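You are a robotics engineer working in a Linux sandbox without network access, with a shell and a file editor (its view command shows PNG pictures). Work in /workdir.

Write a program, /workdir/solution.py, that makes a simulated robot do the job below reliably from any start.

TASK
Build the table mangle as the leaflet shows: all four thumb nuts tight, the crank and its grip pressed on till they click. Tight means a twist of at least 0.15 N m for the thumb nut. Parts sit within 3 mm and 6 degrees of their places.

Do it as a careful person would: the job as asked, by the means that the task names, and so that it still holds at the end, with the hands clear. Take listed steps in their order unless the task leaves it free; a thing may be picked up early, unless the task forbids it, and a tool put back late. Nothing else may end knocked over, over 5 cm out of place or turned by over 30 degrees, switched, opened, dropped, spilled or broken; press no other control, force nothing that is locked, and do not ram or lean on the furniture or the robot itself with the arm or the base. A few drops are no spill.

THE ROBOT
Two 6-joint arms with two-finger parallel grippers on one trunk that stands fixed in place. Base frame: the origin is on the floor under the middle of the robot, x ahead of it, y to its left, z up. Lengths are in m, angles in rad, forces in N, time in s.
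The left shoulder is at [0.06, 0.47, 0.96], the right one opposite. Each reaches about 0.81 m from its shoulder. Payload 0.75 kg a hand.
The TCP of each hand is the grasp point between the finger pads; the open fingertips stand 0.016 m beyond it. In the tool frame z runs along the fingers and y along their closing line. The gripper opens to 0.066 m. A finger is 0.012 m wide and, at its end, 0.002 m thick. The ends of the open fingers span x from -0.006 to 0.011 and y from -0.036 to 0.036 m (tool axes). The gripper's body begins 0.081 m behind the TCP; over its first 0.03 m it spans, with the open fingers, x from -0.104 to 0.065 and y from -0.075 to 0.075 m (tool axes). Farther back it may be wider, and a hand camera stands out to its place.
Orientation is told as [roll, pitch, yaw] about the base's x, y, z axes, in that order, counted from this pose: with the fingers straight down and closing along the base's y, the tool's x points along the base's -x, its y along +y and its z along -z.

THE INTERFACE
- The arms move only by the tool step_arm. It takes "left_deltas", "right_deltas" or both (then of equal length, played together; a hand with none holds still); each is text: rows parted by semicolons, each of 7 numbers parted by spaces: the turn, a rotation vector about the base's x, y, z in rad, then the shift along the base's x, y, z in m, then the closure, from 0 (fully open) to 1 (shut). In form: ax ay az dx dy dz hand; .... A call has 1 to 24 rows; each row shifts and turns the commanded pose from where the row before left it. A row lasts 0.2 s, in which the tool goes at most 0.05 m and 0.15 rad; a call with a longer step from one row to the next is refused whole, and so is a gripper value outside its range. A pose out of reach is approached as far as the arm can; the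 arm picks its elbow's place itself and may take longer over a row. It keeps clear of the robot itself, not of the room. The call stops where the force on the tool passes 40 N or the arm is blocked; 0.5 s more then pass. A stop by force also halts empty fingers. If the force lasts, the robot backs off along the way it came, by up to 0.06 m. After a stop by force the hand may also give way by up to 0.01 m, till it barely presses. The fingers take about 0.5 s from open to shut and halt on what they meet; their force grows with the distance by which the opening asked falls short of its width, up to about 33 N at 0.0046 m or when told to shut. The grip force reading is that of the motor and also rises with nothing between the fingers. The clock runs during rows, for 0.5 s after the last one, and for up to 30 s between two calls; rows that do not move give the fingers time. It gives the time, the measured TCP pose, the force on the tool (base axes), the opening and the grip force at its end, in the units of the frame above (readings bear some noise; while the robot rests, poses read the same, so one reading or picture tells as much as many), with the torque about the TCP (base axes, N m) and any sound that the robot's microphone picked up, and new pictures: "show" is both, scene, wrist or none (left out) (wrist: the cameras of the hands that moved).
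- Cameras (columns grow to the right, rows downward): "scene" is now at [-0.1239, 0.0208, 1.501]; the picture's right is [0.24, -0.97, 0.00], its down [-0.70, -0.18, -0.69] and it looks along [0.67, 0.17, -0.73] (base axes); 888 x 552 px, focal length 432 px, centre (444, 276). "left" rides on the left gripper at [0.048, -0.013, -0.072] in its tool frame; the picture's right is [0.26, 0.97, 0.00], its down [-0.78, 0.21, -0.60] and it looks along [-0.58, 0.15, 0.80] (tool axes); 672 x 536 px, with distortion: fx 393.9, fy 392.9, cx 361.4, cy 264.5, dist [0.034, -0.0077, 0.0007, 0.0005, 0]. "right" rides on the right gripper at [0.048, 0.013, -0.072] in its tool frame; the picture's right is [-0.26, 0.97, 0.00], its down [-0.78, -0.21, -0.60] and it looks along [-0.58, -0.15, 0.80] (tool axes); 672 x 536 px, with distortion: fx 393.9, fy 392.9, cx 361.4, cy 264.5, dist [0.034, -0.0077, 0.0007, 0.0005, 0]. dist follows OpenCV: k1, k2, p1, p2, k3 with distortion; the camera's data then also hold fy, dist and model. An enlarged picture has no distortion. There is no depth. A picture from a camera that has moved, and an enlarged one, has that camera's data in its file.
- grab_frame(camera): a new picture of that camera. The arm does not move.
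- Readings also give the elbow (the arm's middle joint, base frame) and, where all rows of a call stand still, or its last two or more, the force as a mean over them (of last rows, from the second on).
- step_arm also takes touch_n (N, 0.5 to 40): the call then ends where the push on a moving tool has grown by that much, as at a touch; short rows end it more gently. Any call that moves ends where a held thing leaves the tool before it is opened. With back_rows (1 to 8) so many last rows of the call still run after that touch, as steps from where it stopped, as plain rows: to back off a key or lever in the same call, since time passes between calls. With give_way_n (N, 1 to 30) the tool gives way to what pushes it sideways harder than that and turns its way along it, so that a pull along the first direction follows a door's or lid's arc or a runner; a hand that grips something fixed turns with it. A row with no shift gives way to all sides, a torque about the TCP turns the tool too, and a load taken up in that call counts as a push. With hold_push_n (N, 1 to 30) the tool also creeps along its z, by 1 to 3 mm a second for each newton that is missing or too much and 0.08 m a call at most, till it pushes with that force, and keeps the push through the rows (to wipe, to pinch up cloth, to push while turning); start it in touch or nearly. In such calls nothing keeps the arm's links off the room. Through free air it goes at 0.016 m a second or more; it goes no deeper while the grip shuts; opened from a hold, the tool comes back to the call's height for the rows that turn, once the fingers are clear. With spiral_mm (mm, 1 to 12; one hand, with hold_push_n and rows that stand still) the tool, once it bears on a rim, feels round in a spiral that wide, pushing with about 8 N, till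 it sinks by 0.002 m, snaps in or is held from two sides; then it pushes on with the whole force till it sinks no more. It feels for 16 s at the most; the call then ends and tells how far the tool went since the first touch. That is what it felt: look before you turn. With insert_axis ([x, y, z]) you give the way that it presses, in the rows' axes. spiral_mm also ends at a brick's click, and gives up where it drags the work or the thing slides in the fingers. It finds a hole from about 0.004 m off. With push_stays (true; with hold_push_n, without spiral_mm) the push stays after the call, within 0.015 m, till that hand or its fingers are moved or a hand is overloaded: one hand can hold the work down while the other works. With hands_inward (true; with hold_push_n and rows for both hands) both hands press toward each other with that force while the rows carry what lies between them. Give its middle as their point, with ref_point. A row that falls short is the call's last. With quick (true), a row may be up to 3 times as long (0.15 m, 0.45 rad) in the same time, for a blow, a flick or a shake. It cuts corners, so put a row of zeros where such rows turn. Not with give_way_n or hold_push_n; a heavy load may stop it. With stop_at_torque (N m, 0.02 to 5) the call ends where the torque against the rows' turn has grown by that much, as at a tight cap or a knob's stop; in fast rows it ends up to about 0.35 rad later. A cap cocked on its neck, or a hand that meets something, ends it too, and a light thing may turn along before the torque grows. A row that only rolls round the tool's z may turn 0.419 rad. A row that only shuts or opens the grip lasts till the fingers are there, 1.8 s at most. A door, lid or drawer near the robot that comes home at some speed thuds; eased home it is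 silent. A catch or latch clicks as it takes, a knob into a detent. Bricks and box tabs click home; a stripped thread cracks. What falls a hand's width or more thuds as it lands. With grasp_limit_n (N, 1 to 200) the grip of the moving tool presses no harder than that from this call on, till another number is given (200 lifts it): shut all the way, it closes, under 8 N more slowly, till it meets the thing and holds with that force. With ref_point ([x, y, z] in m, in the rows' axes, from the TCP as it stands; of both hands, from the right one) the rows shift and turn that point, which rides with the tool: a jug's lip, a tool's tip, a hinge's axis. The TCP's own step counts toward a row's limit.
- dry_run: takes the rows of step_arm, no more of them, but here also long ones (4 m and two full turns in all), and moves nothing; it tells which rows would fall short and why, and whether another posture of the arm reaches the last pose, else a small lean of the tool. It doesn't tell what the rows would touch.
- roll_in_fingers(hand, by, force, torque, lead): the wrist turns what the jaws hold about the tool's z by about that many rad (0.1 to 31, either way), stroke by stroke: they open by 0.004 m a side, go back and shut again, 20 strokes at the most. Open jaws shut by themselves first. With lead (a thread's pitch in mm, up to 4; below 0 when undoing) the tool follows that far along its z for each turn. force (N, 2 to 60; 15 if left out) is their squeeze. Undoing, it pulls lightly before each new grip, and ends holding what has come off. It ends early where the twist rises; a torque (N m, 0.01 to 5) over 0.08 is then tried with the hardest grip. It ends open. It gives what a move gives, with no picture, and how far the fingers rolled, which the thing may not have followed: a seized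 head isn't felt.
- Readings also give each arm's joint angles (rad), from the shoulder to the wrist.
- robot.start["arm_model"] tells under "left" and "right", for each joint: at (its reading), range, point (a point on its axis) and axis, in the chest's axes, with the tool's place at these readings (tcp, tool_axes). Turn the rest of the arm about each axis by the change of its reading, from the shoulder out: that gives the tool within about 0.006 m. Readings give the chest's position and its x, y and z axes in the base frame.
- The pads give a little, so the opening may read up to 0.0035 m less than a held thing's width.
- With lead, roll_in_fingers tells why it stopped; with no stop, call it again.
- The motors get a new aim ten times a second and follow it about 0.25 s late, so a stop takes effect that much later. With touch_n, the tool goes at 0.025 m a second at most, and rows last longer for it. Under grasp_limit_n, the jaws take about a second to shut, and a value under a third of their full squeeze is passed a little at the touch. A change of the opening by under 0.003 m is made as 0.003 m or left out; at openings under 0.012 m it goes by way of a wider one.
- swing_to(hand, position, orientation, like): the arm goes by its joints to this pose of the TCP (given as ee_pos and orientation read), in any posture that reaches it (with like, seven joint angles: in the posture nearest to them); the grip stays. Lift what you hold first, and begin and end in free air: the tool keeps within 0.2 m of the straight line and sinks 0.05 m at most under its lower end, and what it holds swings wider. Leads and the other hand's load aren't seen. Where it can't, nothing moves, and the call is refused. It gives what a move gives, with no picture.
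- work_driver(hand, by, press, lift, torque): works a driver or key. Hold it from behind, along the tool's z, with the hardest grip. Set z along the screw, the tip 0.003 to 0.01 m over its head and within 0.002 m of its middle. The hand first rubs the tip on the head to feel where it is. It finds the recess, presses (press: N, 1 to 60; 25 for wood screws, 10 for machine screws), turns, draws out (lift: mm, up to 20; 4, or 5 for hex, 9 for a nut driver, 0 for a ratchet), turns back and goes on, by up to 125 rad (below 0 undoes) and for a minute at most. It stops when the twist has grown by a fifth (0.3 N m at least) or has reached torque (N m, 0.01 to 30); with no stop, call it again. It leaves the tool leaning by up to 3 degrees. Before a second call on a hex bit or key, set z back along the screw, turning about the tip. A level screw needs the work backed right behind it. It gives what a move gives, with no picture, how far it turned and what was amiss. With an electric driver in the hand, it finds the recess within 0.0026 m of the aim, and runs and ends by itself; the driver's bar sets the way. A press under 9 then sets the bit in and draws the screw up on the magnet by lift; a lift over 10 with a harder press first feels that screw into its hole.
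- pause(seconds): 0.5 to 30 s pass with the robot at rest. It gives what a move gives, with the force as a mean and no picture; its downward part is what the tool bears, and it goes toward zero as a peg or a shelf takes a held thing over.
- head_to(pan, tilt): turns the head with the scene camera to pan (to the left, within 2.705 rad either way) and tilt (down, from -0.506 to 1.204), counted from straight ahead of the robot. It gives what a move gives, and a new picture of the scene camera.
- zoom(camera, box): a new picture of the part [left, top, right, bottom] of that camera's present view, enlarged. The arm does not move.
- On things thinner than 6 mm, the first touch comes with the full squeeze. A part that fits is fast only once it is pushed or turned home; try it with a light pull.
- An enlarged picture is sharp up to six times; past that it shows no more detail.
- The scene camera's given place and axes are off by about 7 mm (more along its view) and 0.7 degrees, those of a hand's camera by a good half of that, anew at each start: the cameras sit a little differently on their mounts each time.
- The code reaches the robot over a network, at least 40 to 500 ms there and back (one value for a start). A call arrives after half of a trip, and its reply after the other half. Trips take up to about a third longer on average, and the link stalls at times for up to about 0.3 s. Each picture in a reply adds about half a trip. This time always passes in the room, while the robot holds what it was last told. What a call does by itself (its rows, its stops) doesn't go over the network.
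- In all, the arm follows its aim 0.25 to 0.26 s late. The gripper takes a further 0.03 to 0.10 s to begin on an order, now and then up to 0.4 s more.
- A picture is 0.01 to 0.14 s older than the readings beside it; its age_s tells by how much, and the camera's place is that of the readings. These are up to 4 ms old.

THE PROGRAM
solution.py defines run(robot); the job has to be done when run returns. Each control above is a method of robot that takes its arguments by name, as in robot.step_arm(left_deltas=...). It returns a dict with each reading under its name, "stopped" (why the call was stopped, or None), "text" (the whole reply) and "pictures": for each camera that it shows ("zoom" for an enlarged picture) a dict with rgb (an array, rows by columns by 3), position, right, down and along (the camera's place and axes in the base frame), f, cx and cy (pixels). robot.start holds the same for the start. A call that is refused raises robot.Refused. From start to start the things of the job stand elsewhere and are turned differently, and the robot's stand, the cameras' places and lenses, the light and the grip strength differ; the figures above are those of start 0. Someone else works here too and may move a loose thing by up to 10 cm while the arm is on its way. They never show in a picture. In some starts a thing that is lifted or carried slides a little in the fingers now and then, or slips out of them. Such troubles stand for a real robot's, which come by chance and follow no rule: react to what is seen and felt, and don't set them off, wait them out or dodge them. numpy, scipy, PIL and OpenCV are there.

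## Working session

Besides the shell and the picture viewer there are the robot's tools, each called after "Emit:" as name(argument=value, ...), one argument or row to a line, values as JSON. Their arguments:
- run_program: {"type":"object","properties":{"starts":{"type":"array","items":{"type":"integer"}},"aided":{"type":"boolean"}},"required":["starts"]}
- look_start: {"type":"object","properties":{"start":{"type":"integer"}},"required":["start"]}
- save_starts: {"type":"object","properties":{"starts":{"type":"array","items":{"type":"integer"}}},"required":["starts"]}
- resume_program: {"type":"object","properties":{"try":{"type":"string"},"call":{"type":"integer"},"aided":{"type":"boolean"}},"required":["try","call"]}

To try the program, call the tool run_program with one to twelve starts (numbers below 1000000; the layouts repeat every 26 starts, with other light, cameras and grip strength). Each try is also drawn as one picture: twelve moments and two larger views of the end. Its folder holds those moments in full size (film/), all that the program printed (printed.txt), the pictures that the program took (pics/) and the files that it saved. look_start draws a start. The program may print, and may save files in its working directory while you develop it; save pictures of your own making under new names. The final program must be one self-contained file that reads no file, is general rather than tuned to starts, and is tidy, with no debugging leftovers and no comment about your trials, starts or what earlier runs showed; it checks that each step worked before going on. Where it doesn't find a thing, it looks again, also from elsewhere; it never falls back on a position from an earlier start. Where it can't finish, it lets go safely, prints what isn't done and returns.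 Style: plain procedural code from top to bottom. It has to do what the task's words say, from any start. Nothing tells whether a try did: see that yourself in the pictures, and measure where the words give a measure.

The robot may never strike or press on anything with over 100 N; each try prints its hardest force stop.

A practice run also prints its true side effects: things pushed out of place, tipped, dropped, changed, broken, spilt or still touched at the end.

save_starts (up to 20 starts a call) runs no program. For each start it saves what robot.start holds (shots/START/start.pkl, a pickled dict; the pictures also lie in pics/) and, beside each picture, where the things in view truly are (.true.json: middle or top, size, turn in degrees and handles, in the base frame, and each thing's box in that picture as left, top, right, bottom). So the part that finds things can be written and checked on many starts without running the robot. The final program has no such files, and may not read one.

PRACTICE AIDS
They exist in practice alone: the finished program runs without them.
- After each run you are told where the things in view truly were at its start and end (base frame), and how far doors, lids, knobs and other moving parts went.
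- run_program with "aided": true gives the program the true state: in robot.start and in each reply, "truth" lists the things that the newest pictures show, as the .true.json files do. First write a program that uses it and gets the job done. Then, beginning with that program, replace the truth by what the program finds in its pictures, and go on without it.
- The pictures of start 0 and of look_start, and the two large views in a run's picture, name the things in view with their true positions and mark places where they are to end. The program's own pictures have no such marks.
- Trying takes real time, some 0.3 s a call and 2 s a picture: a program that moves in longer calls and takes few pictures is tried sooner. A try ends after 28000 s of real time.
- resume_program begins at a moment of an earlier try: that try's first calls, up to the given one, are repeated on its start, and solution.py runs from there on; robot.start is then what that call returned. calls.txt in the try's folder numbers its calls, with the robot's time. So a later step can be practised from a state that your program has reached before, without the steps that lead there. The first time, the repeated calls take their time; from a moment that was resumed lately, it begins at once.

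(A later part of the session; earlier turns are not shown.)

```bash
cd /workdir && cat src/10_math.py src/20_models.py src/25_parts.py
```

```text
"""Builds the table mangle from the parts on the bench.

Every part has a solid model. Pictures are matched against the models' edges, which tells where
the parts lie, where the hands truly are and how a part sits in the fingers.
"""
import os
from itertools import product

os.environ.setdefault("OPENBLAS_NUM_THREADS", "1")

import cv2
import numpy as np
from scipy.linalg import block_diag
from scipy.sparse import csr_matrix
from scipy.spatial import ConvexHull, cKDTree

cv2.setNumThreads(1)
MM = 0.001
DEG = np.pi / 180
X, Y, Z = np.eye(3)
EDGE_KEYS = ("points", "along", "n1", "n2", "sharp", "length", "rank")


# ---------------------------------------------------------------- poses (4 x 4 matrices)

def unit(v):
    v = np.asarray(v, float)
    return v / np.maximum(np.linalg.norm(v, axis=-1, keepdims=True), 1e-12)


def norm(v):
    return float(np.linalg.norm(v))


def turn(vector):
    """The rotation matrix of a rotation vector."""
    return cv2.Rodrigues(np.asarray(vector, float))[0]


def turn_vector(R):
    axis = np.array([R[2, 1] - R[1, 2], R[0, 2] - R[2, 0], R[1, 0] - R[0, 1]]) / 2
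    sine, cosine = norm(axis), (np.trace(R) - 1) / 2
    if sine < 1e-4 and cosine < 0:
        return cv2.Rodrigues(np.ascontiguousarray(R))[0].ravel()
    return axis * (np.arctan2(sine, cosine) / sine if sine > 1e-9 else 1.0)


def turn_between(a, b):
    """The shortest rotation that takes direction a to direction b."""
    axis = np.cross(a, b)
    if norm(axis) < 1e-9:
        axis = np.cross(a, X if abs(a[0]) < 0.9 else Y)
    return turn(unit(axis) * angle_between(a, b))


def angle_between(a, b):
    return float(np.arccos(np.clip(unit(a) @ unit(b), -1, 1)))


def pose(at=(0, 0, 0), R=None):
    T = np.eye(4)
    T[:3, 3] = at
    if R is not None:
        T[:3, :3] = R
    return T


def spot(x, y, z, R=None):
    """A pose given in millimetres."""
    return pose(np.array([x, y, z]) * MM, R)


def inverse(T):
    return pose(-T[:3, :3].T @ T[:3, 3], T[:3, :3].T)


def carry(T, points):
    return np.asarray(points) @ T[:3, :3].T + T[:3, 3]


def nudge(step, pivot):
    """The motion that turns by step[3:] about the pivot and shifts it by step[:3]."""
    R = turn(step[3:])
    return pose(pivot + step[:3] - R @ pivot, R)


def step_of(motion, pivot):
    return np.r_[carry(motion, pivot) - pivot, turn_vector(motion[:3, :3])]


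def about(point, vector):
    """The motion that turns by a rotation vector about a point."""
    return nudge(np.r_[0, 0, 0, vector], point)


def spread(shift, angle):
    """The covariance of a step, from its deviations in mm and degrees (one or three of each)."""
    return np.diag(np.r_[np.ones(3) * shift * MM, np.ones(3) * angle * DEG] ** 2)


# ---------------------------------------------------------------- solid models

def solid(corners):
    """The convex hull of corners (mm): its planes, and its edges with their two face normals."""
    corners = np.unique(np.round(np.asarray(corners, float), 6), axis=0) * MM
    hull = ConvexHull(corners)
    edges = []
    for face, (triangle, neighbours) in enumerate(zip(hull.simplices, hull.neighbors)):
        for k, other in enumerate(neighbours):
            n1, n2 = hull.equations[face, :3], hull.equations[other, :3]
            if other > face and n1 @ n2 < 0.9999:
                edges.append([corners[triangle[k - 1]], corners[triangle[k - 2]], n1, n2])
    distinct = np.unique(np.round(hull.equations, 4) + 0.0, axis=0, return_index=True)[1]
    return {"planes": hull.equations[distinct], "corners": corners[hull.vertices], "edges": np.array(edges)}


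def block(x, y, z, top=0.0, foot=0.0, corner=0.0):
    """A box between the given bounds, its top, foot and upright corners bevelled."""
    def outline(inset, height):
        (x0, x1), (y0, y1) = sorted(x), sorted(y)
        arc = np.linspace(0, np.pi / 2, 5)
        radius = max(corner - inset, 0.0)
        keep = inset + radius
        return [(cx + sx * radius * np.cos(a), cy + sy * radius * np.sin(a), height) for a in arc
                for cx, sx in ((x0 + keep, -1), (x1 - keep, 1)) for cy, sy in ((y0 + keep, -1), (y1 - keep, 1))]
    return solid(outline(foot, z[0]) + outline(0, z[0] + foot) + outline(0, z[1] - top) + outline(top, z[1]))


def circle(radius, centre, axis):
    count = 48 if radius > 12 else 32 if radius > 5 else 20
    a = np.arange(count)[:, None] * 2 * np.pi / count
    u = unit(np.cross(axis, X if abs(axis[0]) < 0.9 else Y))
    return np.asarray(centre) + radius * 1.003 * (np.cos(a) * u + np.sin(a) * np.cross(axis, u))


def rod(radius, ends, axis=Z, at=(0, 0, 0), bevels=(0, 0)):
    """A cylinder along an axis through a point, its two ends bevelled."""
    (a, b), (p, q) = ends, bevels
    profile = [(radius - p, a), (radius, a + p), (radius, b - q), (radius - q, b)]
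    return solid(np.vstack([circle(r, np.asarray(at) + h * axis, axis) for r, h in profile]))


def mark(outline, normal):
    """The edges of a closed outline (mm) on a face, such as the rim of a hole."""
    outline = np.asarray(outline, float) * MM
    return np.array([[a, b, normal, normal] for a, b in zip(outline, np.roll(outline, 1, 0))])


def hole(radius, centre, normal):
    return mark(circle(radius, centre, normal), normal)


def square(x, y, z):
    return mark([(x[0], y[0], z), (x[1], y[0], z), (x[1], y[1], z), (x[0], y[1], z)], Z)


def depth_in(body, points):
    """How deep points lie in a solid (below zero: outside)."""
    return -(points @ body["planes"][:, :3].T + body["planes"][:, 3]).max(axis=1)


def wire(solids, spacing):
    """Points along all edges of the solids, for finding collisions."""
    points = np.vstack([np.linspace(a, b, int(norm(b - a) / (spacing * MM)) + 2) for body in solids for a, b in body["edges"][:, :2]])
    return points[np.unique(np.round(points / (spacing * MM)), axis=0, return_index=True)[1]]


def shape(solids, marks=(), spacing=1.0):
    """A model: solids, and points along those of their edges that no other solid covers."""
    rows = []
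    for index, edges in enumerate([body["edges"] for body in solids] + list(marks)):
        lengths = np.linalg.norm(edges[:, 1] - edges[:, 0], axis=1)
        counts = np.maximum(1, np.round(lengths / (spacing * MM))).astype(int)
        share = np.concatenate([(np.arange(n) + 0.5) / n for n in counts])[:, None]
        a, b, n1, n2 = np.repeat(edges, counts, axis=0).transpose(1, 0, 2)
        points, free = a + share * (b - a), np.ones(len(a), bool)
        for other in solids[:index] + solids[index + 1:] if index < len(solids) else []:
            for out, back in ((n1, n2), (n2, n1)):
                free &= depth_in(other, points + 0.1 * MM * (out - 0.5 * unit(back - out * (out * back).sum(1)[:, None]))) < 0
        sharp = ((n1 * n2).sum(1) < 0.9) | (index >= len(solids))
        rows.append(np.c_[points, unit(b - a), n1, n2, sharp, np.repeat(lengths / counts, counts)][free])
    rows = np.vstack(rows)
    corners = np.vstack([body["corners"] for body in solids])
    low, high = corners.min(0), corners.max(0)
    return {"solids": solids, "points": rows[:, :3], "along": rows[:, 3:6], "n1": rows[:, 6:9], "n2": rows[:, 9:12],
            "sharp": rows[:, 12] > 0, "length": rows[:, 13], "rank": np.arange(len(rows)) * 0.6180339887 % 1,
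            "corners": corners, "wire": wire(solids, 2 * spacing), "low": low, "high": high, "middle": (low + high) / 2, "radius": norm(high - low) / 2}


def middle_of(thing):
    return carry(thing["pose"], thing["shape"]["middle"])


def gap_between(a, b, limit):
    """About how far two things are apart (below zero: how deep they overlap), limit at the most."""
    for p, q in ((a, b), (b, a)):
        middle = carry(inverse(q["pose"]), middle_of(p))
        if norm(middle - np.clip(middle, q["shape"]["low"], q["shape"]["high"])) > p["shape"]["radius"] + limit:
            return limit
    for p, q in ((a, b), (b, a)):
        points = carry(inverse(q["pose"]) @ p["pose"], p["shape"]["wire"])
        points = points[np.all((points > q["shape"]["low"] - limit) & (points < q["shape"]["high"] + limit), axis=1)]
        for body in q["shape"]["solids"] if len(points) else ():
            limit = min(limit, -depth_in(body, points).max())
    return limit


def gap_to(thing, others, limit):
    for other in others:
        limit = gap_between(thing, other, max(limit, 0.0)) if limit > 0 else limit
    return limit


# ---------------------------------------------------------------- the bench, the parts and the hands (mm)
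# Parts are drawn as they stand in the finished mangle: x to the back, y to the left, z up.

BOTH = (-1, 1)
PIN = np.array([0, -21.7, -51.6])


def span(half, middle=0.0):
    return middle - half, middle + half


def frame_leg(side):
    return solid([(side * x, s * y, z) for s in BOTH for x, y, z in (
        (8.6, 8, 36), (36, 8, 36), (8.6, 8, 141.2), (36, 8, 141.2), (9.8, 6.8, 143), (34.8, 6.8, 143))])


def roller(stub):
    return shape([rod(20, span(80), Y, bevels=(2, 2)), rod(8, (80, 113), Y), rod(8, (-113, -80), Y)]
                 + [rod(4, (-133, -113), Y, bevels=(0.5, 0))] * stub, spacing=1.5)


def crank(*more):
    return shape([rod(11, (-22, 0), Y), block(span(6.6), (-21.7, -14.4), (-58, -6), foot=0.7, corner=0.7), rod(3.9, (-46, -21.7), Y, PIN * Z, (0.6, 0)), *more],
                 [hole(5.3, (0, 0, 0), Y), hole(5.3, (0, -22, 0), -Y)], spacing=0.7)


def pan():
    """The pan: four walls, a floor, and the edges of its rounded outline."""
    walls = [block(span(0.7, s * 48.3), span(77), (0, 19.6)) for s in BOTH] + [block(span(48), span(0.7, s * 77.3), (0, 19.6)) for s in BOTH]
    hull = shape([block(span(49), span(78), (0, 19.6), foot=1.3, corner=5)], spacing=1.5)
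    return dict(shape(walls + [block(span(48), span(77), (0, 1.5))], spacing=2), **{key: hull[key] for key in EDGE_KEYS})


def finger(side):
    """A finger, its pad in the plane y = 0. Only the outline near its tip is matched in pictures."""
    wedge = solid([(x, side * y, 16) for x in (-1.55, 8.35) for y in (0.14, 1.86)]
                  + [(x, side * y, -36) for x in (-19.8, 18.75) for y in (5.1, 24.7)])
    root = solid([(x, side * y, z) for z, xs, ys in ((-36, (-20, 20), (5, 26)), (-42, (-27, 27), (5, 31)), (-52, (-28, 28), (5, 33)),
                                                     (-70, (-24, 24), (5, 33))) for x in xs for y in ys])
    model = shape([wedge, root], spacing=0.8)
    keep = model["points"][:, 2] > -22 * MM
    return dict(model, **{key: model[key][keep] for key in EDGE_KEYS if key != "sharp"}, sharp=np.zeros(keep.sum(), bool))


SHAPES = {
    "board": shape([block((-230.4, 69.8), span(369.8), (-10, 0))], spacing=3),
    "holders": shape(
        [block(span(43, 5.2), span(15, y), (0, 14.1)) for y in (255, 330)]
        + [block(span(3.3, x + s * 12.4), span(4.9, y), (0, 26.3), top=0.6) for x in (-121.2, -191.2) for y in (-100, 100) for s in BOTH]
        + [block(span(9.1, x), span(4.9, y), (0, 16)) for x in (-121.2, -191.2) for y in (-100, 100)]
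        + [rod(4.6, (0, 9.4), at=(35.3, -347, 0)), block((-18.4, -8.8), span(7.8, -347), (0, 13.5))],
        [square(span(37, 5.2), span(9, y), 14.11) for y in (255, 330)], spacing=1.5),
    "base": shape(
        [block(span(59.8), span(112.3), (3.5, 16.2), top=1.5, corner=1.6)]
        + [block(span(41.6), span(13.5, s * 95), (16.2, 36), top=1.3) for s in BOTH]
        + [block(span(2, s * 53.3), span(49.7), (16.2, 21.2), top=1) for s in BOTH],
        [square(span(37.6), span(9.5, s * 95), 36.01) for s in BOTH], spacing=1.5),
    "drip pan": pan(),
    "frame": shape([block(span(36), span(8), (0, 36))] + [frame_leg(s) for s in BOTH]
                   + [rod(3, (143, 158), at=(s * 24, 0, 0), bevels=(0, 0.9)) for s in BOTH], spacing=1.0),
    "lower bearing": shape(
        [block(span(8.05), span(13.6), (0, 15.9))]
        + [block((s * 8.05, s * 16), (t * 8.6, t * 13.6), (0, 15.9)) for s in BOTH for t in BOTH]
        + [block((s * 8.6, s * 16), (t * 8.6, t * 13.6), (15.9, 22.7), top=1.2) for s in BOTH for t in BOTH], spacing=0.7),
    "upper bearing": shape(
        [block(span(8.05), span(13.6), (6.8, 22.8)), rod(3, (22.8, 31.8), bevels=(0, 0.9))]
        + [block((s * 8.05, s * 16), (t * 8.6, t * 13.6), (6.8, 22.8)) for s in BOTH for t in BOTH]
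        + [block((s * 8.6, s * 16), (t * 8.6, t * 13.6), (0, 6.8), foot=1.2) for s in BOTH for t in BOTH], spacing=0.7),
    "drive roller": roller(1),
    "top roller": roller(0),
    "buffer": shape([block(span(7.9), span(13.9), (0, 17.6))], [hole(3.85, (0, 0, 17.6), Z), hole(3.85, (0, 0, 0), -Z)], spacing=0.7),
    "top bar": shape(
        [block(span(35.9), (s * 83.1, s * 106.9), (0, 7.8)) for s in BOTH]
        + [block(span(14.7), span(83.1), (0, 7.7)), block(span(8), span(61.5), (7.7, 26), top=2)],
        [hole(3.95, (s * 24, t * 95, 7.8), Z) for s in BOTH for t in BOTH], spacing=1.2),
    "thumb nut": shape([rod(8.05, (0, 3.8)), rod(10.8, (3.8, 14.9))], [hole(3.95, (0, 0, 14.9), Z), hole(3.95, (0, 0, 0), -Z)], spacing=0.7),
    "crank": crank(),
    "grip": shape([rod(11, (-40, 0), Y, bevels=(2.5, 0))], [hole(5.1, (0, 0, 0), Y)], spacing=0.7),
    "crank with grip": crank(rod(11, (-41, -1), Y, PIN, (2.5, 0))),
    "table": shape([block((-236, 330), span(388), (-40, -10))], spacing=8),
    "leaflet": shape([solid([(x + back, y, z) for x, z in ((84, -10), (176, 288)) for y in (-232, 204) for back in (0, 40)])], spacing=8),
    "palm": shape([block((-36, 40), span(76), (-94, -66)), block((42, 66), span(12), (-91, -68)), block((-28, 28), span(28), (-140, -94)),
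                   solid([(x, y, z) for y in span(29) for x, z in ((-28, -108), (-28, -125), (-66, -128), (-106, -107), (-93, -83), (-55, -100))])],
                  spacing=4),
    "wrist": shape([block(span(38), span(36), (-222, -135))], spacing=6),
    "forearm": shape([block(span(30), span(38), (-110, 15)), block(span(27), span(30), (-300, -110))], spacing=8),
    "upper arm": shape([block((-65, 35), span(45), (0, 340))], spacing=12),
    "platform": shape([block((-300, 183), span(700), (-170, -124))] + [rod(72, (-124, 25), at=(60, s * 470, 0)) for s in BOTH], spacing=8),
    "left finger": finger(1),
    "right finger": finger(-1),
}


# ---------------------------------------------------------------- what is known of each kind of part

def spins(axis, count):
    return [turn(axis * 2 * np.pi * k / count) for k in range(count)]


def around(axis, centres, width, depth, cost=0.0):
    """Pinches across a cylinder, from all sides."""
    return [(centre, R @ X, width, depth, cost) for centre in centres for R in spins(axis, 24)[:12]]


# count; colour; the turns that leave it looking the same; the directions that point down when it
# lies stably; where its holder keeps it; and its pinches: middle (mm), closing line, width (mm), how
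# far the fingertips pass that middle (mm), cost.
KINDS = {
    "drip pan": dict(
        count=1, colour="steel", same=spins(Z, 2), downs=[-Z], homes=[],
        pinches=[((s * 48.3, y, 11), X, 1.4, 2, abs(y) / 60) for s in BOTH for y in (-55, -28, 0, 28, 55)]
        + [((x, s * 77.3, 11), Y, 1.4, 2, 0.7 + abs(x) / 60) for s in BOTH for x in (-25, 0, 25)]),
    "frame": dict(
        count=2, colour="green", same=spins(Z, 2), downs=[-Z, Y], homes=[spot(5.2, y, 0) for y in (255, 330)],
        pinches=[((s * 21, 0, z), Y, 16, 2, cost) for s in BOTH for z, cost in ((110, 0), (95, 0.2))]
        + [((s * 22.3, 0, 85), X, 27.4, 3, 5) for s in BOTH]),
    "lower bearing": dict(
        count=2, colour="brass", same=spins(Z, 2), downs=[-Z, Z, Y, X], homes=[],
        pinches=[((0, 0, 8.5), Y, 27.2, 1, 0), ((0, 0, 9.5), X, 16.1, 1, 1), ((0, 0, 5), Y, 27.2, 1, 0.5)]
        + [((s * 10, 0, 13), Y, 27.2, 1, 2) for s in BOTH] + [((0, s * 11, 12), X, 32, 1, 2.5) for s in BOTH]),
    "upper bearing": dict(
        count=2, colour="cream", same=spins(Z, 2), downs=[-Z, Y, X], homes=[],
        pinches=[((0, 0, 14), Y, 27.2, 1, 0), ((0, 0, 16), X, 16.1, 1, 1), ((0, 0, 18), Y, 27.2, 1, 0.7)]
        + [((s * 10, 0, 14), Y, 27.2, 1, 2) for s in BOTH] + [((0, s * 11, 14), X, 32, 1, 2.5) for s in BOTH]),
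    "drive roller": dict(
        count=1, colour="blue", same=spins(Y, 24), axis=Y, downs=[-Z], homes=[spot(-191.2, 0, 24)],
        pinches=[pinch for y in (-28, -14, 0, 14, 28) for pinch in around(Y, [(0, y, 0)], 40, 5, abs(y) / 25)]),
    "top roller": dict(
        count=1, colour="cream", same=spins(Y, 24), axis=Y, downs=[-Z], homes=[spot(-121.2, 0, 24)],
        pinches=[pinch for y in (-28, -14, 0, 14, 28) for pinch in around(Y, [(0, y, 0)], 40, 5, abs(y) / 25)]),
    "buffer": dict(
        count=2, colour="red", same=spins(Z, 2) + [turn(np.pi * X), turn(np.pi * Y)], downs=[-Z, X, Y], homes=[],
        pinches=[((0, 0, 8.8), Y, 27.8, 1, 0), ((0, 0, 8.8), X, 15.8, 1, 0.3), ((0, 0, 8.8), Z, 17.6, 1, 0.3)]),
    "top bar": dict(
        count=1, colour="green", same=spins(Z, 2), downs=[-Z], homes=[],
        pinches=[((0, y, 15), X, 16, 1, abs(y) / 25) for y in (-30, -15, 0, 15, 30)]),
    "thumb nut": dict(
        count=4, colour="black", same=spins(Z, 24), axis=Z, downs=[-Z, Z, X], homes=[],
        pinches=around(Z, [(0, 0, 9)], 21.6, 1.5)),
    "crank": dict(
        count=1, colour="steel", same=[np.eye(3)], downs=[unit([1, 0, -0.076]), unit([-1, 0, -0.076]), Y],
        homes=[spot(35.3, -347, 0, np.column_stack([-Y, -Z, X]))],
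        pinches=around(Y, [(0, -11, 0)], 22, 2.5) + around(Y, [(0, -7, 0)], 22, 2.5, 0.4) + around(Y, [(0, -4.5, 0)], 22, 2.5, 1)
        + around(Y, [(0, -31, -51.7)], 7.8, 1.5, 2.5) + [((0, -18, -22), X, 13.2, 2, 2), ((0, -18, -24), Y, 7.3, 3, 2)]),
    "grip": dict(
        count=1, colour="red", same=spins(Y, 24), axis=Y, downs=[-Z, Y], homes=[],
        pinches=around(Y, [(0, -22, 0)], 22, 2.5) + around(Y, [(0, -29, 0)], 22, 2.5, 0.4)),
}


def thing_at(name, T, **more):
    return dict(name=name, shape=SHAPES[name], pose=T, **more)


def centred(name, R, middle):
    """The pose of a part that is turned by R and has its middle at the given point."""
    return pose(middle - R @ SHAPES[name]["middle"], R)


def lying_turns(name, count):
    """The orientations in which a part lies stably, count to a full turn about the vertical."""
    kind = KINDS[name]
    return [yaw @ turn_between(down, -Z) for down in kind["downs"]
            for yaw in spins(Z, count)[:1 if abs(kind.get("axis", 0 * Z) @ down) > 0.9 else count]]


def turn_apart(name, A, B):
    """The angle between two orientations of a part, its symmetry aside."""
    kind = KINDS[name]
    if "axis" in kind:
        return angle_between(A @ kind["axis"], B @ kind["axis"])
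    return min(norm(turn_vector(A.T @ B @ same)) for same in kind["same"])
```

```bash
cd /workdir && cat src/30_vision.py src/40_find.py
```

```text
# ---------------------------------------------------------------- pictures

def view_of(picture):
    """A picture without distortion, with its camera's pose."""
    rgb, f, cx, cy = np.ascontiguousarray(picture["rgb"]), picture["f"], picture["cx"], picture["cy"]
    valid = np.ones(rgb.shape[:2], np.uint8)
    if "dist" in picture:
        lens = np.array([[f, 0, cx], [0, picture["fy"], cy], [0, 0, 1]])
        plain = np.array([[f, 0, cx], [0, f, cy], [0, 0, 1]])
        maps = cv2.initUndistortRectifyMap(lens, np.array(picture["dist"], float), None, plain, rgb.shape[1::-1], cv2.CV_32FC1)
        rgb, valid = cv2.remap(rgb, *maps, cv2.INTER_CUBIC), cv2.remap(valid, *maps, cv2.INTER_NEAREST)
    u, _, vt = np.linalg.svd(np.column_stack([picture["right"], picture["down"], picture["along"]]))
    told = pose(picture["position"], u @ vt)
    valid = cv2.erode(valid, np.ones((7, 7), np.uint8), borderValue=0)
    return {"rgb": rgb, "valid": valid, "f": f, "centre": np.array([cx, cy]) - 0.5, "told": told, "pose": told, "smooth": {}}


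def project(view, points):
    local = carry(inverse(view["pose"]), points)
    return view["centre"] + view["f"] * local[..., :2] / np.maximum(local[..., 2:], 0.005), local[..., 2]


def sight_line(view, pixel):
    return unit(view["pose"][:3, :3] @ np.r_[(np.asarray(pixel) - view["centre"]) / view["f"], 1])


def smoothed(view, blur):
    """The picture with its dark tones lifted, blurred by so many pixels."""
    if blur not in view["smooth"]:
        tones = np.log(np.arange(256, dtype=np.float32) + 45) * 110
        view["smooth"][blur] = cv2.GaussianBlur(tones[view["rgb"]], (0, 0), blur)
    return view["smooth"][blur]


def hidden(view, points, pixels, things):
    """Which points the things hide from the camera."""
    out = np.zeros(len(points), bool)
    if not len(points):
        return out
    low, high = pixels.min(0), pixels.max(0)
    for thing in things:
        model, back = thing["shape"], inverse(thing["pose"])
        middle, distance = project(view, middle_of(thing))
        reach = 2 * view["f"] * model["radius"] / max(distance - model["radius"], 1e-4)
        if not in_view(view, thing) or np.any(middle + reach < low) or np.any(middle - reach > high):
            continue
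        eye, local = carry(back, view["pose"][:3, 3]), carry(back, points)
        local = local + unit(eye - local) * 0.25 * MM
        for body in model["solids"]:
            outline, depth = project(view, carry(thing["pose"], body["corners"]))
            near = ~out
            if depth.min() > 0.006:
                near &= np.all((pixels >= outline.min(0)) & (pixels <= outline.max(0)), axis=1)
            if near.any() and depth.max() > 0:
                normals, offsets = body["planes"][:, :3], body["planes"][:, 3] + 0.04 * MM - thing.get("margin", 0)
                start, end = local[near] @ normals.T + offsets, normals @ eye + offsets
                crossing = start / np.where(np.abs(start - end) < 1e-12, 1e-12, start - end)
                enter = np.where(start > 0, np.where(end < start, crossing, 9), 0).max(axis=1)
                leave = np.where((end > 0) & (start <= 0), crossing, 1).min(axis=1)
                out[near] = (enter < leave) & (end.max() > 0)
    return out


def visible_edges(view, group, others, gap):
    """Points on the edges of a group of things that the view shows, about gap pixels apart.

    Gives the points, their edges' normals in the picture (outward on an outline), whether they lie
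    on an outline, and the thing that each belongs to.
    """
    found, height, width = [np.zeros((0, 9))], *view["valid"].shape
    for index, thing in enumerate(group):
        if not in_view(view, thing):
            continue
        model, T = thing["shape"], thing["pose"]
        to_eye = carry(inverse(T), view["pose"][:3, 3]) - model["points"]
        distance = np.linalg.norm(to_eye, axis=1)
        f1, f2 = (model["n1"] * to_eye).sum(1) / distance, (model["n2"] * to_eye).sum(1) / distance
        outline = (f1 > 0) != (f2 > 0)
        keep = (outline | (np.minimum(f1, f2) > 0.08) & model["sharp"]) & (model["rank"] * gap * distance < model["length"] * view["f"])
        points, along = carry(T, model["points"][keep]), model["along"][keep] @ T[:3, :3].T
        outward = (model["n1"] + model["n2"])[keep] @ T[:3, :3].T
        pixels, depth = project(view, points)
        tangent = project(view, points + along * 1e-4)[0] - pixels
        normals = unit(tangent[:, ::-1] * [1, -1])
        normals *= np.where(((project(view, points + outward * 1e-4)[0] - pixels) * normals).sum(1) < 0, -1, 1)[:, None]
        column, row = np.clip(np.round(pixels), 0, [width - 1, height - 1]).astype(int).T
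        good = (depth > 0.02) & (view["valid"][row, column] > 0) & (np.linalg.norm(tangent, axis=1) * depth > 0.25e-4 * view["f"])
        found.append(np.c_[points, normals, outline[keep], np.full(len(points), index), pixels][good])
    found = np.vstack(found)
    found = found[~hidden(view, found[:, :3], found[:, 7:], list(group) + list(others))]
    return found[:, :3], found[:, 3:5], found[:, 5] > 0, found[:, 6].astype(int)


def edge_candidates(view, pixels, normals, reach):
    """For each pixel the strongest edges across its normal: their offsets and strengths (0 to 1)."""
    blur = 0.7 if reach < 8 else 1.2 if reach < 20 else 2.0
    stride = 0.5 if reach < 8 else 1.0
    offsets = np.arange(-reach - 1, reach + 1.01, stride)
    line = pixels[:, None] + offsets[None, :, None] * normals[:, None]
    image, tangents = smoothed(view, blur), normals[:, None, ::-1] * [1, -1]
    slopes = [np.gradient(cv2.remap(image, (line + side * blur * tangents).astype(np.float32), None, cv2.INTER_CUBIC,
                                    borderMode=cv2.BORDER_REPLICATE), stride, axis=1) for side in (-2.0, 0.0, 2.0)]
    slope = np.linalg.norm(sum(slopes) / 3, axis=2) - 0.25 * np.linalg.norm(slopes[0] - slopes[2], axis=2)
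    left, middle, right = slope[:, :-2], slope[:, 1:-1], slope[:, 2:]
    peaks = np.where((middle > left) & (middle >= right), np.maximum(middle - 0.6, 0), 0)
    best = np.argsort(-peaks, axis=1)[:, :5]
    left, middle, right, peaks = (np.take_along_axis(a, best, 1) for a in (left, middle, right, peaks))
    exact = 0.5 * (left - right) / np.minimum(left - 2 * middle + right, -1e-6)
    return offsets[1:-1][best] + stride * np.clip(exact, -0.5, 0.5), peaks / (peaks + 4.0 / blur)


def edge_slopes(view, points, normals, pivot):
    """How far a step about the pivot moves the points across their edges, in pixels."""
    R = view["pose"][:3, :3]
    local = (points - view["pose"][:3, 3]) @ R
    across = np.c_[normals, -(normals * local[:, :2]).sum(1) / local[:, 2]] * view["f"] / local[:, 2:] @ R.T
    return np.c_[across, np.cross(points - pivot, across)]


def in_view(view, thing):
    local, radius = carry(inverse(view["pose"]), middle_of(thing)), thing["shape"]["radius"]
    low, high = -view["centre"] / view["f"], (view["valid"].shape[::-1] - view["centre"]) / view["f"]
    return bool(np.all(local[:2] - low * local[2] > -radius * np.hypot(1, low)) and np.all(high * local[2] - local[:2] > -radius * np.hypot(1, high)))


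def match(views, things, others=(), rig=None, reaches=(10, 4), steps=None, gap=5.0):
    """Moves things till their edges lie on those in the pictures, each as far as its "cov" allows.

    The rig, a hand or the head, may move as well and takes along the views and things that ride on
    it. steps[0] is the rig's step about its pivot and steps[1:] are those of the things about their
    middles. Each thing gets a score, the share of its edge points that found an edge.
    """
    rig = rig or {"pivot": np.zeros(3)}
    steps = np.zeros((len(things) + 1, 6)) if steps is None else steps.copy()
    pivots = [rig["pivot"]] + [middle_of(thing) for thing in things]
    free = [k for k, item in enumerate([rig] + things) if "cov" in item]
    weight = block_diag(*[np.linalg.inv(([rig] + things)[k]["cov"]) for k in free])
    riding = np.array([thing.get("rides", False) for thing in things], int)
    seen, hits, owners = 0 * weight, np.zeros(0), np.zeros(0, int)
    for reach in tuple(reaches) + (None,):
        lift = nudge(steps[0], pivots[0])
        here = [ridden(dict(thing, pose=nudge(step, pivot) @ thing["pose"]), lift) for thing, step, pivot in zip(things, steps[1:], pivots[1:])]
        shifted = [ridden(view, lift) for view in views]
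        if reach is None:
            break
        data = []
        for view in shifted:
            screens = [ridden(thing, lift) for thing in list(others) + view.get("screens", [])]
            points, normals, _, owner = visible_edges(view, here, screens, gap if reach < 8 else 1.5 * gap)
            if len(points):
                slopes = np.zeros((len(points), len(steps), 6))
                slopes[:, 0] = edge_slopes(view, points, normals, pivots[0] + steps[0, :3]) * (riding[owner] - view.get("rides", 0))[:, None]
                slopes[np.arange(len(points)), owner + 1] = edge_slopes(view, points, normals, np.array([middle_of(t) for t in here])[owner])
                data.append((slopes[:, free].reshape(len(points), -1), owner, *edge_candidates(view, project(view, points)[0], normals, reach)))
        if not data:
            continue
        slopes, owners, offsets, strengths = (np.concatenate(part) for part in zip(*data))
        step = np.zeros(len(weight))
        for width in np.geomspace(reach / 2, max(0.7, reach / 7), 7):
            share = strengths * np.exp(-0.5 * ((offsets - (slopes @ step)[:, None]) / width) ** 2)
            total = share.sum(1) + 1e-9
            trust = total / (total + 0.2) * np.minimum(total, 1) / (2 * width) ** 2
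            seen = slopes.T @ (slopes * trust[:, None])
            step = np.linalg.solve(seen + weight, slopes.T @ (trust * (share * offsets).sum(1) / total) - weight @ steps[free].ravel())
        steps[free] += step.reshape(-1, 6)
        hits = (strengths * np.exp(-0.5 * (offsets - (slopes @ step)[:, None]) ** 2)).max(axis=1)
    covs = np.linalg.inv(seen + weight)
    covs = {k: covs[6 * n:6 * n + 6, 6 * n:6 * n + 6] for n, k in enumerate(free)}
    counts = np.bincount(owners, minlength=len(things))
    scores = np.bincount(owners, hits, len(things)) / np.maximum(counts, 1)
    return {"steps": steps, "things": here, "views": shifted, "covs": covs, "scores": scores, "counts": counts, "lift": lift,
            "score": hits.sum() / (len(hits) + 5), "strain": float(steps[free].ravel() @ weight @ steps[free].ravel())}


def ridden(item, lift):
    return dict(item, pose=lift @ item["pose"]) if item.get("rides") else item


def edge_fields(image, blur=1.0):
    """How strongly each pixel lies on an edge, as the cosine and sine of twice the edge's angle."""
    gx, gy = cv2.Sobel(image, -1, 1, 0) / 8, cv2.Sobel(image, -1, 0, 1) / 8
    xx, xy, yy = (gx * gx).sum(2), (gx * gy).sum(2), (gy * gy).sum(2)
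    power = np.sqrt(xx + yy) + 1e-6
    return [cv2.GaussianBlur(a / power / (power + 6), (0, 0), blur) for a in (xx - yy, 2 * xy)]


def fields_of(view, scale):
    if ("fields", scale) not in view["smooth"]:
        view["smooth"]["fields", scale] = edge_fields(smoothed(view, 0.7 if scale == 1 else 0.6 * scale)[::scale, ::scale])
    return view["smooth"]["fields", scale]


def best_shifts(view, group, others, reach, count):
    """The shifts in the picture, of up to reach pixels, at which the group's edges meet most edges."""
    scale = max(1, int(round(reach / 20)))
    points, normals, _, _ = visible_edges(view, group, others, 3.0 * scale)
    if len(points) < 8:
        return []
    half = int(reach / scale) + 1
    fields = [np.pad(field, (half, half + 1)) for field in fields_of(view, scale)]
    total = np.zeros((2 * half + 1,) * 2, np.float32)
    for (u, v), (nx, ny) in zip(np.round(project(view, points)[0] / scale).astype(int), normals):
        window = np.s_[v:v + 2 * half + 1, u:u + 2 * half + 1]
        total += (nx * nx - ny * ny) * fields[0][window] + 2 * nx * ny * fields[1][window]
    rows, columns = np.nonzero(total == cv2.dilate(total, np.ones((5, 5), np.uint8)))
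    order = np.argsort(-total[rows, columns])[:count]
    return [(total[rows[k], columns[k]] / len(points), (np.array([columns[k], rows[k]]) - half) * scale) for k in order]


def search(view, things, others=(), rig=None, count=3):
    """Like match, from several starts. What may be far off is the rig or, with none, the one thing."""
    points = visible_edges(view, things, others, 8.0)[0]
    if len(points) < 4:
        return match([view], things, others, rig, (4,))
    cov, pivot, row, sign = (rig["cov"], rig["pivot"], 0, -1) if rig else (things[0]["cov"], middle_of(things[0]), 1, 1)
    slopes = np.stack([sign * edge_slopes(view, points, np.tile(axis, (len(points), 1)), pivot) for axis in np.eye(2)], axis=1)
    common = slopes.mean(0)
    gain = cov @ common.T @ np.linalg.inv(common @ cov @ common.T + np.eye(2))
    reach = min(3 * np.sqrt(np.linalg.eigvalsh(common @ cov @ common.T)[-1]), 160)
    rest = np.linalg.cholesky(cov - gain @ common @ cov + 1e-12 * np.eye(6))
    _, sizes, modes = np.linalg.svd(slopes.reshape(-1, 6) @ rest / np.sqrt(len(points)), full_matrices=False)
    starts = []
    for share in (0, -1, 1, -2, 2)[:1 if sizes[0] < 3 else 3 if sizes[0] < 6 else 5] if reach > 6 else ():
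        steps = np.zeros((len(things) + 1, 6))
        steps[row] = share * rest @ modes[0]
        bent = match([view], things, others, rig, (), steps)
        for value, shift in best_shifts(bent["views"][0], bent["things"], [ridden(t, bent["lift"]) for t in others], reach, count):
            start = steps.copy()
            start[row] += gain @ shift
            starts.append((value, start))
    starts.sort(key=lambda start: -start[0])
    starts = [start for value, start in starts[:count] if value > 0.75 * starts[0][0]] or [None]
    reaches = (int(np.clip(2.5 * sizes[0], 8, 30)), 8, 4)[int(sizes[0] < 4):]
    return max((match([view], things, others, rig, reaches, start) for start in starts), key=lambda fit: fit["score"] - 0.002 * fit["strain"])


def scatter(views, thing, others, count=4):
    """Like match for one thing, from the best of many random steps within its "cov"."""
    rng, pivot, root = np.random.default_rng(0), middle_of(thing), np.linalg.cholesky(thing["cov"] + 1e-12 * np.eye(6))
    edges = [(view, *visible_edges(view, [thing], list(others) + view.get("screens", []), 9.0)[:2]) for view in views]
    steps = rng.standard_normal((1, 2400, 6)) * rng.choice([0.4, 0.8, 1.3], (1, 2400, 1)) @ root.T
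    for scale, keep in ((4, 24), (2, 1)):
        values = np.zeros(steps.shape[:2])
        for view, points, normals in edges:
            swung = np.cross(steps[..., None, 3:], points - pivot)
            pixels = project(view, points + steps[..., None, :3] + swung + np.cross(steps[..., None, 3:], swung) / 2)[0]
            (nx, ny), (cosine, sine) = normals.T, fields_of(view, scale)
            column, row = np.moveaxis(np.clip(np.round(pixels / scale), 0, np.array(sine.shape[::-1]) - 1).astype(int), -1, 0)
            values += cosine[row, column] @ (nx * nx - ny * ny) + sine[row, column] @ (2 * nx * ny)
        order = np.argsort(-values, axis=1)[:, :keep]
        best, values = np.take_along_axis(steps, order[..., None], 1).reshape(-1, 6), np.take_along_axis(values, order, 1).ravel()
        steps = best[:, None] + 0.12 * rng.standard_normal((len(best), 60, 6)) @ root.T
    starts = [np.zeros(6)]
    for step in best[np.argsort(-values)]:
        if len(starts) <= count and all(norm((step - start) * np.repeat([1, thing["shape"]["radius"]], 3)) > 2 * MM for start in starts):
            starts.append(step)
    return max((match(views, [thing], others, None, (10, 6, 4), np.array([0 * start, start])) for start in starts),
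               key=lambda fit: fit["score"] - 0.002 * fit["strain"])


def silhouette(view, things, scale=1):
    """The pixels that the things cover."""
    mask = np.zeros(view["valid"][::scale, ::scale].shape, np.uint8)
    for thing in things:
        for body in thing["shape"]["solids"] if in_view(view, thing) else ():
            pixels, depth = project(view, carry(thing["pose"], body["corners"]))
            if depth.max() > 0.01:
                cv2.fillConvexPoly(mask, cv2.convexHull(np.round(pixels / scale * 8).astype(np.int32)), 1, shift=3)
    return mask


# ---------------------------------------------------------------- finding loose parts

RESTING = spread((1.5, 1.5, 0.25), (0.4, 0.4, 4))
LEANING = spread(2.5, 6)
TEMPLATES = {}


def ramp(values, low, high):
    return np.clip((values - low) / (high - low), 0, 1)


def colour_masks(view, things):
    """How well each pixel has each of the parts' colours, judged against the wood of the board."""
    tones = np.log(cv2.GaussianBlur(view["rgb"], (0, 0), 1.0).astype(np.float32) + 8)
    warm = (tones[..., 0] - tones[..., 2] > 0.3) & (view["valid"] > 0)
    bare = warm & (silhouette(view, things[:1]) > silhouette(view, [t for t in things[1:] if t["name"] != "table"]))
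    tones = tones - (np.median(tones[bare], axis=0) if bare.sum() > 2000 else [5.25, 5.05, 4.6])
    light, red, yellow = tones.mean(2), tones[..., 0] - tones[..., 1], tones[..., 1] - tones[..., 2]
    grey = ramp(yellow, -0.08, -0.22) * ramp(red - 0.4 * yellow, -0.2, -0.1) * ramp(red, 0.45, 0.3) * ramp(yellow, -0.75, -0.6)
    return {"brass": ramp(yellow + 0.12 * light, 0.14, 0.34), "red": ramp(red, 0.35, 0.6) * ramp(yellow, 0.4, 0.2),
            "green": ramp(red, -0.28, -0.4) * ramp(yellow, -0.42, -0.3), "blue": ramp(yellow, -0.6, -0.8), "steel": grey,
            "cream": grey * ramp(light, -0.7, -0.3),
            "black": np.maximum(grey * ramp(light, -0.2, -0.6), ramp(light, -1.1, -1.6) * ramp(yellow, 0.45, 0.25) * ramp(np.abs(red), 0.5, 0.3))}


def sphere(count):
    k = np.arange(count) + 0.5
    z, a = 1 - 2 * k / count, k * np.pi * (3 - np.sqrt(5))
    return np.c_[np.sqrt(1 - z * z) * np.cos(a), np.sqrt(1 - z * z) * np.sin(a), z]


SIGHTS = sphere(200)


def template(name, sight):
    """80 edge points of a part as seen along one of the SIGHTS: place, normal, whether on the outline."""
    if (name, sight) not in TEMPLATES:
        model, R = SHAPES[name], turn_between(Z, SIGHTS[sight])
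        view = {"pose": pose(model["middle"] - SIGHTS[sight] * model["radius"] * 15, R), "f": 1500.0,
                "centre": np.array([120.0, 120.0]), "valid": np.ones((240, 240), np.uint8)}
        points, normals, outline, _ = visible_edges(view, [thing_at(name, np.eye(4))], [], 4.0)
        inside = cv2.erode(silhouette(view, [thing_at(name, np.eye(4))]), np.ones((5, 5), np.uint8))
        column, row = np.round(project(view, points)[0] + 2 * normals).astype(int).T
        rows = np.c_[points - model["middle"], normals @ R[:, :2].T, outline & (inside[row, column] == 0)]
        TEMPLATES[name, sight] = rows[np.linspace(0, len(rows) - 1, 80).astype(int)]
    return TEMPLATES[name, sight]


def on_level(view, pixel, height):
    eye, line = view["pose"][:3, 3], sight_line(view, pixel)
    return eye + line * (height - eye[2]) / min(line[2], -0.05)


def likely_turns(view, name, centre, turns, count):
    """Of the given orientations, the few that best explain the picture near centre, with their pixels."""
    half, slack, (pixel, depth) = 27, 14, project(view, centre)
    scale = 24 * depth / (view["f"] * SHAPES[name]["radius"])
    size = 2 * (half + slack) + 1
    warp = np.c_[scale * np.eye(2), half + slack - scale * pixel]
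    image = smoothed(view, max(0.7, round(0.5 / scale, 1)))
    image, mask, free = (cv2.warpAffine(a, warp, (size, size), borderMode=cv2.BORDER_REPLICATE)
                         for a in (image, view["colours"][KINDS[name]["colour"]], view["free"]))
    mask = cv2.GaussianBlur(mask, (0, 0), 1.3)
    fields = np.stack(edge_fields(image, 0.8) + [-0.2 * cv2.Sobel(mask, -1, 1, 0), -0.2 * cv2.Sobel(mask, -1, 0, 1)]) * free
    windows = np.lib.stride_tricks.sliding_window_view(fields, (2 * slack + 1,) * 2, axis=(1, 2)).reshape(-1, (2 * slack + 1) ** 2)
    turns = np.array(turns)
    rows = np.array([template(name, sight) for sight in np.argmax(unit(centre - view["pose"][:3, 3]) @ turns @ SIGHTS.T, axis=1)])
    points = centre + rows[..., :3] @ turns.transpose(0, 2, 1)
    pixels = project(view, points)[0]
    nx, ny = np.moveaxis(unit(project(view, points + 1e-4 * rows[..., 3:6] @ turns.transpose(0, 2, 1))[0] - pixels), 2, 0)
    column, row = np.moveaxis(np.clip(np.round((pixels - pixel) * scale).astype(int) + half, 0, 2 * half), 2, 0)
    outline = rows[..., 6] / np.maximum(rows[..., 6].mean(1, keepdims=True), 0.2)
    weights = np.stack([nx * nx - ny * ny, 2 * nx * ny, nx * outline, ny * outline], axis=2).astype(np.float32)
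    cells = (row * (2 * half + 1) + column)[..., None] + np.arange(4) * (2 * half + 1) ** 2
    values = csr_matrix((weights.ravel(), cells.ravel(), np.arange(len(turns) + 1) * 320), (len(turns), len(windows))) @ windows / 80
    best, found = values.max(1), []
    for k in np.argsort(-best)[:40 * count]:
        if len(found) < count and best[k] > 0.8 * best.max() and all(turn_apart(name, turns[k], R) > 25 * DEG for R, _ in found):
            shift = np.array(divmod(values[k].argmax(), 2 * slack + 1))[::-1] - slack
            found.append((turns[k], pixel + shift / scale))
    return found


def come_to_rest(view, thing, supports):
    """Slides a thing along the line of sight till it lies on something."""
    line, corners = unit(middle_of(thing) - view["pose"][:3, 3]), carry(thing["pose"], thing["shape"]["corners"])
    line = line / -min(line[2], -0.2)
    lowest = pose(line * (corners[:, 2].min() + 10 * MM)) @ thing["pose"]
    low, high = 0.0, 0.0
    while high < 40 * MM and gap_to(dict(thing, pose=pose(-line * high) @ lowest), supports, MM) < -0.7 * MM:
        low, high = high, high + 2.5 * MM
    for _ in range(4 if high else 0):
        half = (low + high) / 2
        low, high = (half, high) if gap_to(dict(thing, pose=pose(-line * half) @ lowest), supports, MM) < -0.7 * MM else (low, half)
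    T = pose(-line * (high + 0.6 * MM * (high > 0))) @ lowest
    return dict(thing, pose=T)


def with_masks(view, things):
    """The view with its colour masks, and with the masks of where a loose part may show and where nothing else explains it."""
    things = things + view.get("screens", [])
    solid_things, zone = [t for t in things if t["name"] not in ("board", "table")], thing_at("table", np.eye(4))
    free = view["valid"] > silhouette(view, [t for t in solid_things if t["name"] not in ("holders", "leaflet", "drip pan")])
    unexplained = silhouette(view, [zone, dict(zone, pose=spot(0, 0, 28))]) * view["valid"] > cv2.dilate(silhouette(view, solid_things), np.ones((5, 5), np.uint8))
    colours = {colour: mask.astype(np.float32) for colour, mask in colour_masks(view, things).items()}
    return dict(view, colours=colours, free=free.astype(np.float32), unexplained=unexplained)


def colour_fit(view, thing):
    """How well a thing's outline holds its colour, and what share of it shows."""
    inside, mask = silhouette(view, [thing]), view["colours"][KINDS[thing["name"]]["colour"]]
    reach = 1 + 2 * int(0.12 * np.sqrt(inside.sum()) + 1)
    shown, near = inside * view["free"], (cv2.dilate(inside, np.ones((reach, reach), np.uint8)) - inside) * view["free"]
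    return (mask * shown).sum() / (shown.sum() + (mask * near).sum() + 1), min(1.0, shown.sum() / (0.7 * inside.sum() + 1))


def fitted(views, thing, things):
    """The thing matched to the views, with a rating of how well it explains them by its edges and by its colour."""
    reach = int(thing["shape"]["radius"] * 0.15 * views[0]["f"] / max(project(views[0], middle_of(thing))[1], 0.05))
    fit = match(views, [thing], things, None, (max(5, reach), 6, 4), gap=3.0)
    agreement, shown = np.array([colour_fit(view, fit["things"][0]) for view in views]).T
    return dict(fit["things"][0], rating=float(fit["score"] * np.sqrt(agreement @ shown / (shown.sum() + 1e-6) * shown.max())) - 0.03 * thing["leaning"])


def identify(view, name, pixel, things, thorough):
    """The poses of a part of this kind that best explain the picture around a pixel, the best first."""
    kind, found = KINDS[name], []
    centre = on_level(view, pixel, min(SHAPES[name]["high"] - SHAPES[name]["low"]) / 2)
    for R, at in likely_turns(view, name, centre, lying_turns(name, 48), 4):
        thing = thing_at(name, centred(name, R, on_level(view, at, centre[2])), cov=spread((3, 3, 0.25), (0.4, 0.4, 8)), leaning=False)
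        found.append(fitted([view], come_to_rest(view, thing, things), things))
    best = max(found, key=lambda thing: thing["rating"], default={"rating": 0})
    crowd = [t for t in things if t["name"] not in ("board", "table")]
    radius = SHAPES[name]["radius"]
    may_lean = found and radius < 0.05 and (abs(edge_distance(centre)) < radius or gap_to(best, crowd, 2 * MM) < 2 * MM)
    if best["rating"] > 0.13 and (may_lean or thorough and best["rating"] < 0.4):
        turns = ([turn_between(kind["axis"], axis) for axis in sphere(400)] if "axis" in kind else
                 [yaw @ turn_between(down, -Z) for down in sphere(150) for yaw in spins(Z, 24)])
        for R, at in likely_turns(view, name, centre, turns, 5):
            thing = thing_at(name, centred(name, R, on_level(view, at, centre[2])), cov=spread(2, 10), leaning=True)
            for _ in range(2):
                thing = fitted([view], come_to_rest(view, thing, things), things)
            found.append(thing)
    return sorted(found, key=lambda thing: -thing["rating"])


def edge_distance(point):
    """How far within the board's outline a point lies."""
    board = SHAPES["board"]
    return float(np.min(np.r_[point[:2] - board["low"][:2], board["high"][:2] - point[:2]]))


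def blobs(view, name, mask, count):
    """The pixels around which the mask has about as much of its colour as such a part shows."""
    model, distance = SHAPES[name], project(view, on_level(view, np.array(mask.shape[::-1]) / 2, 0))[1]
    size = model["radius"] * view["f"] / distance
    step = max(1, int(size / 8))
    density = cv2.GaussianBlur(cv2.blur(mask, (step, step))[::step, ::step], (0, 0), 0.45 * size / step, borderType=cv2.BORDER_CONSTANT)
    sides = np.sort(model["high"] - model["low"])
    least = 0.1 * min(1.0, sides[0] * sides[2] / model["radius"] ** 2)
    rows, columns = np.nonzero((density == cv2.dilate(density, np.ones((7, 7), np.uint8))) & (density > least))
    peaks = [np.array([columns[k], rows[k]]) * float(step) for k in np.argsort(-density[rows, columns])[:count]]
    if model["radius"] > 0.03:
        _, _, boxes, _ = cv2.connectedComponentsWithStats(cv2.morphologyEx((mask > 0.5).astype(np.uint8), cv2.MORPH_CLOSE, np.ones((5, 5), np.uint8)))
        boxes = [box for box in boxes[1:] if 0.9 * size < np.hypot(box[2], box[3]) < 3 * size and box[4] > least * size ** 2]
        peaks = [box[:2] + box[2:4] / 2 for box in boxes[:count]] + peaks[:count - 2]
    return peaks


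def missing(things):
    return [name for name, kind in KINDS.items() for _ in range(kind["count"] - sum(t["name"] == name for t in things))]


def candidates(view, name, things, count, thorough):
    """Poses in which a view may show parts of a kind: in their holders or, failing that, wherever their colour shows."""
    homes = [thing_at(name, home, cov=spread((1, 1, 0.25), (0.4, 0.4, 1.5)), leaning=False, at_home=True) for home in KINDS[name]["homes"]]
    found = [fitted([view], thing, [t for t in things if t["name"] != "holders"]) for thing in homes
             if np.all(np.abs(project(view, middle_of(thing))[0] / view["valid"].shape[::-1] - 0.5) < 0.49)]
    if sum(thing["rating"] > 0.33 for thing in found) < count:
        for pixel in blobs(view, name, view["colours"][KINDS[name]["colour"]] * view["unexplained"], count + 3):
            found += identify(view, name, pixel, things + view.get("screens", []), thorough or SHAPES[name]["radius"] < 0.05)[:3]
    return [thing for thing in found if thing["rating"] > 0.18]


def find_parts(cell, views, screens, only=tuple(KINDS)):
    """Adds the parts that are missing and that the views show. Each pose has to fit all views that show its place."""
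    things = cell["things"]
    for names in (("frame", "drive roller", "top roller", "top bar", "drip pan"),
                  ("buffer", "grip", "lower bearing", "upper bearing", "thumb nut", "crank")):
        found, names, new = [], [name for name in names if name in missing(things) and name in only], []
        masked = [with_masks(view, things + screens) for view in views] if names else []
        for view, name in product(masked, names):
            for thing in candidates(view, name, things + screens, missing(things).count(name), len(only) == 1):
                others = [other for other in masked if norm((other["pose"] - view["pose"])[:3, 3]) > 0.02 and in_view(other, thing)]
                if others:
                    thing = fitted([view] + others, dict(thing, cov=spread(6, 8) if thing["leaning"] else RESTING), things + screens)
                found.append(dict(thing, rating=thing["rating"] * (1.2 if thing.get("at_home") else 1), cov=LEANING if thing["leaning"] else RESTING))
        for thing in sorted(found, key=lambda thing: -thing["rating"]):
            refuted = any(name == thing["name"] and norm(point - middle_of(thing)) < 0.025 for name, point in cell["blanks"])
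            if thing["rating"] > (0.45 if refuted else 0.25) and thing["name"] in missing(things) \
                    and gap_to(thing, [t for t in things if t["name"] in KINDS], MM) > -3 * MM \
                    and all(norm(middle_of(thing) - middle_of(other)) > 15 * MM for other in new):
                new.append(thing)
                things.append(thing)
```

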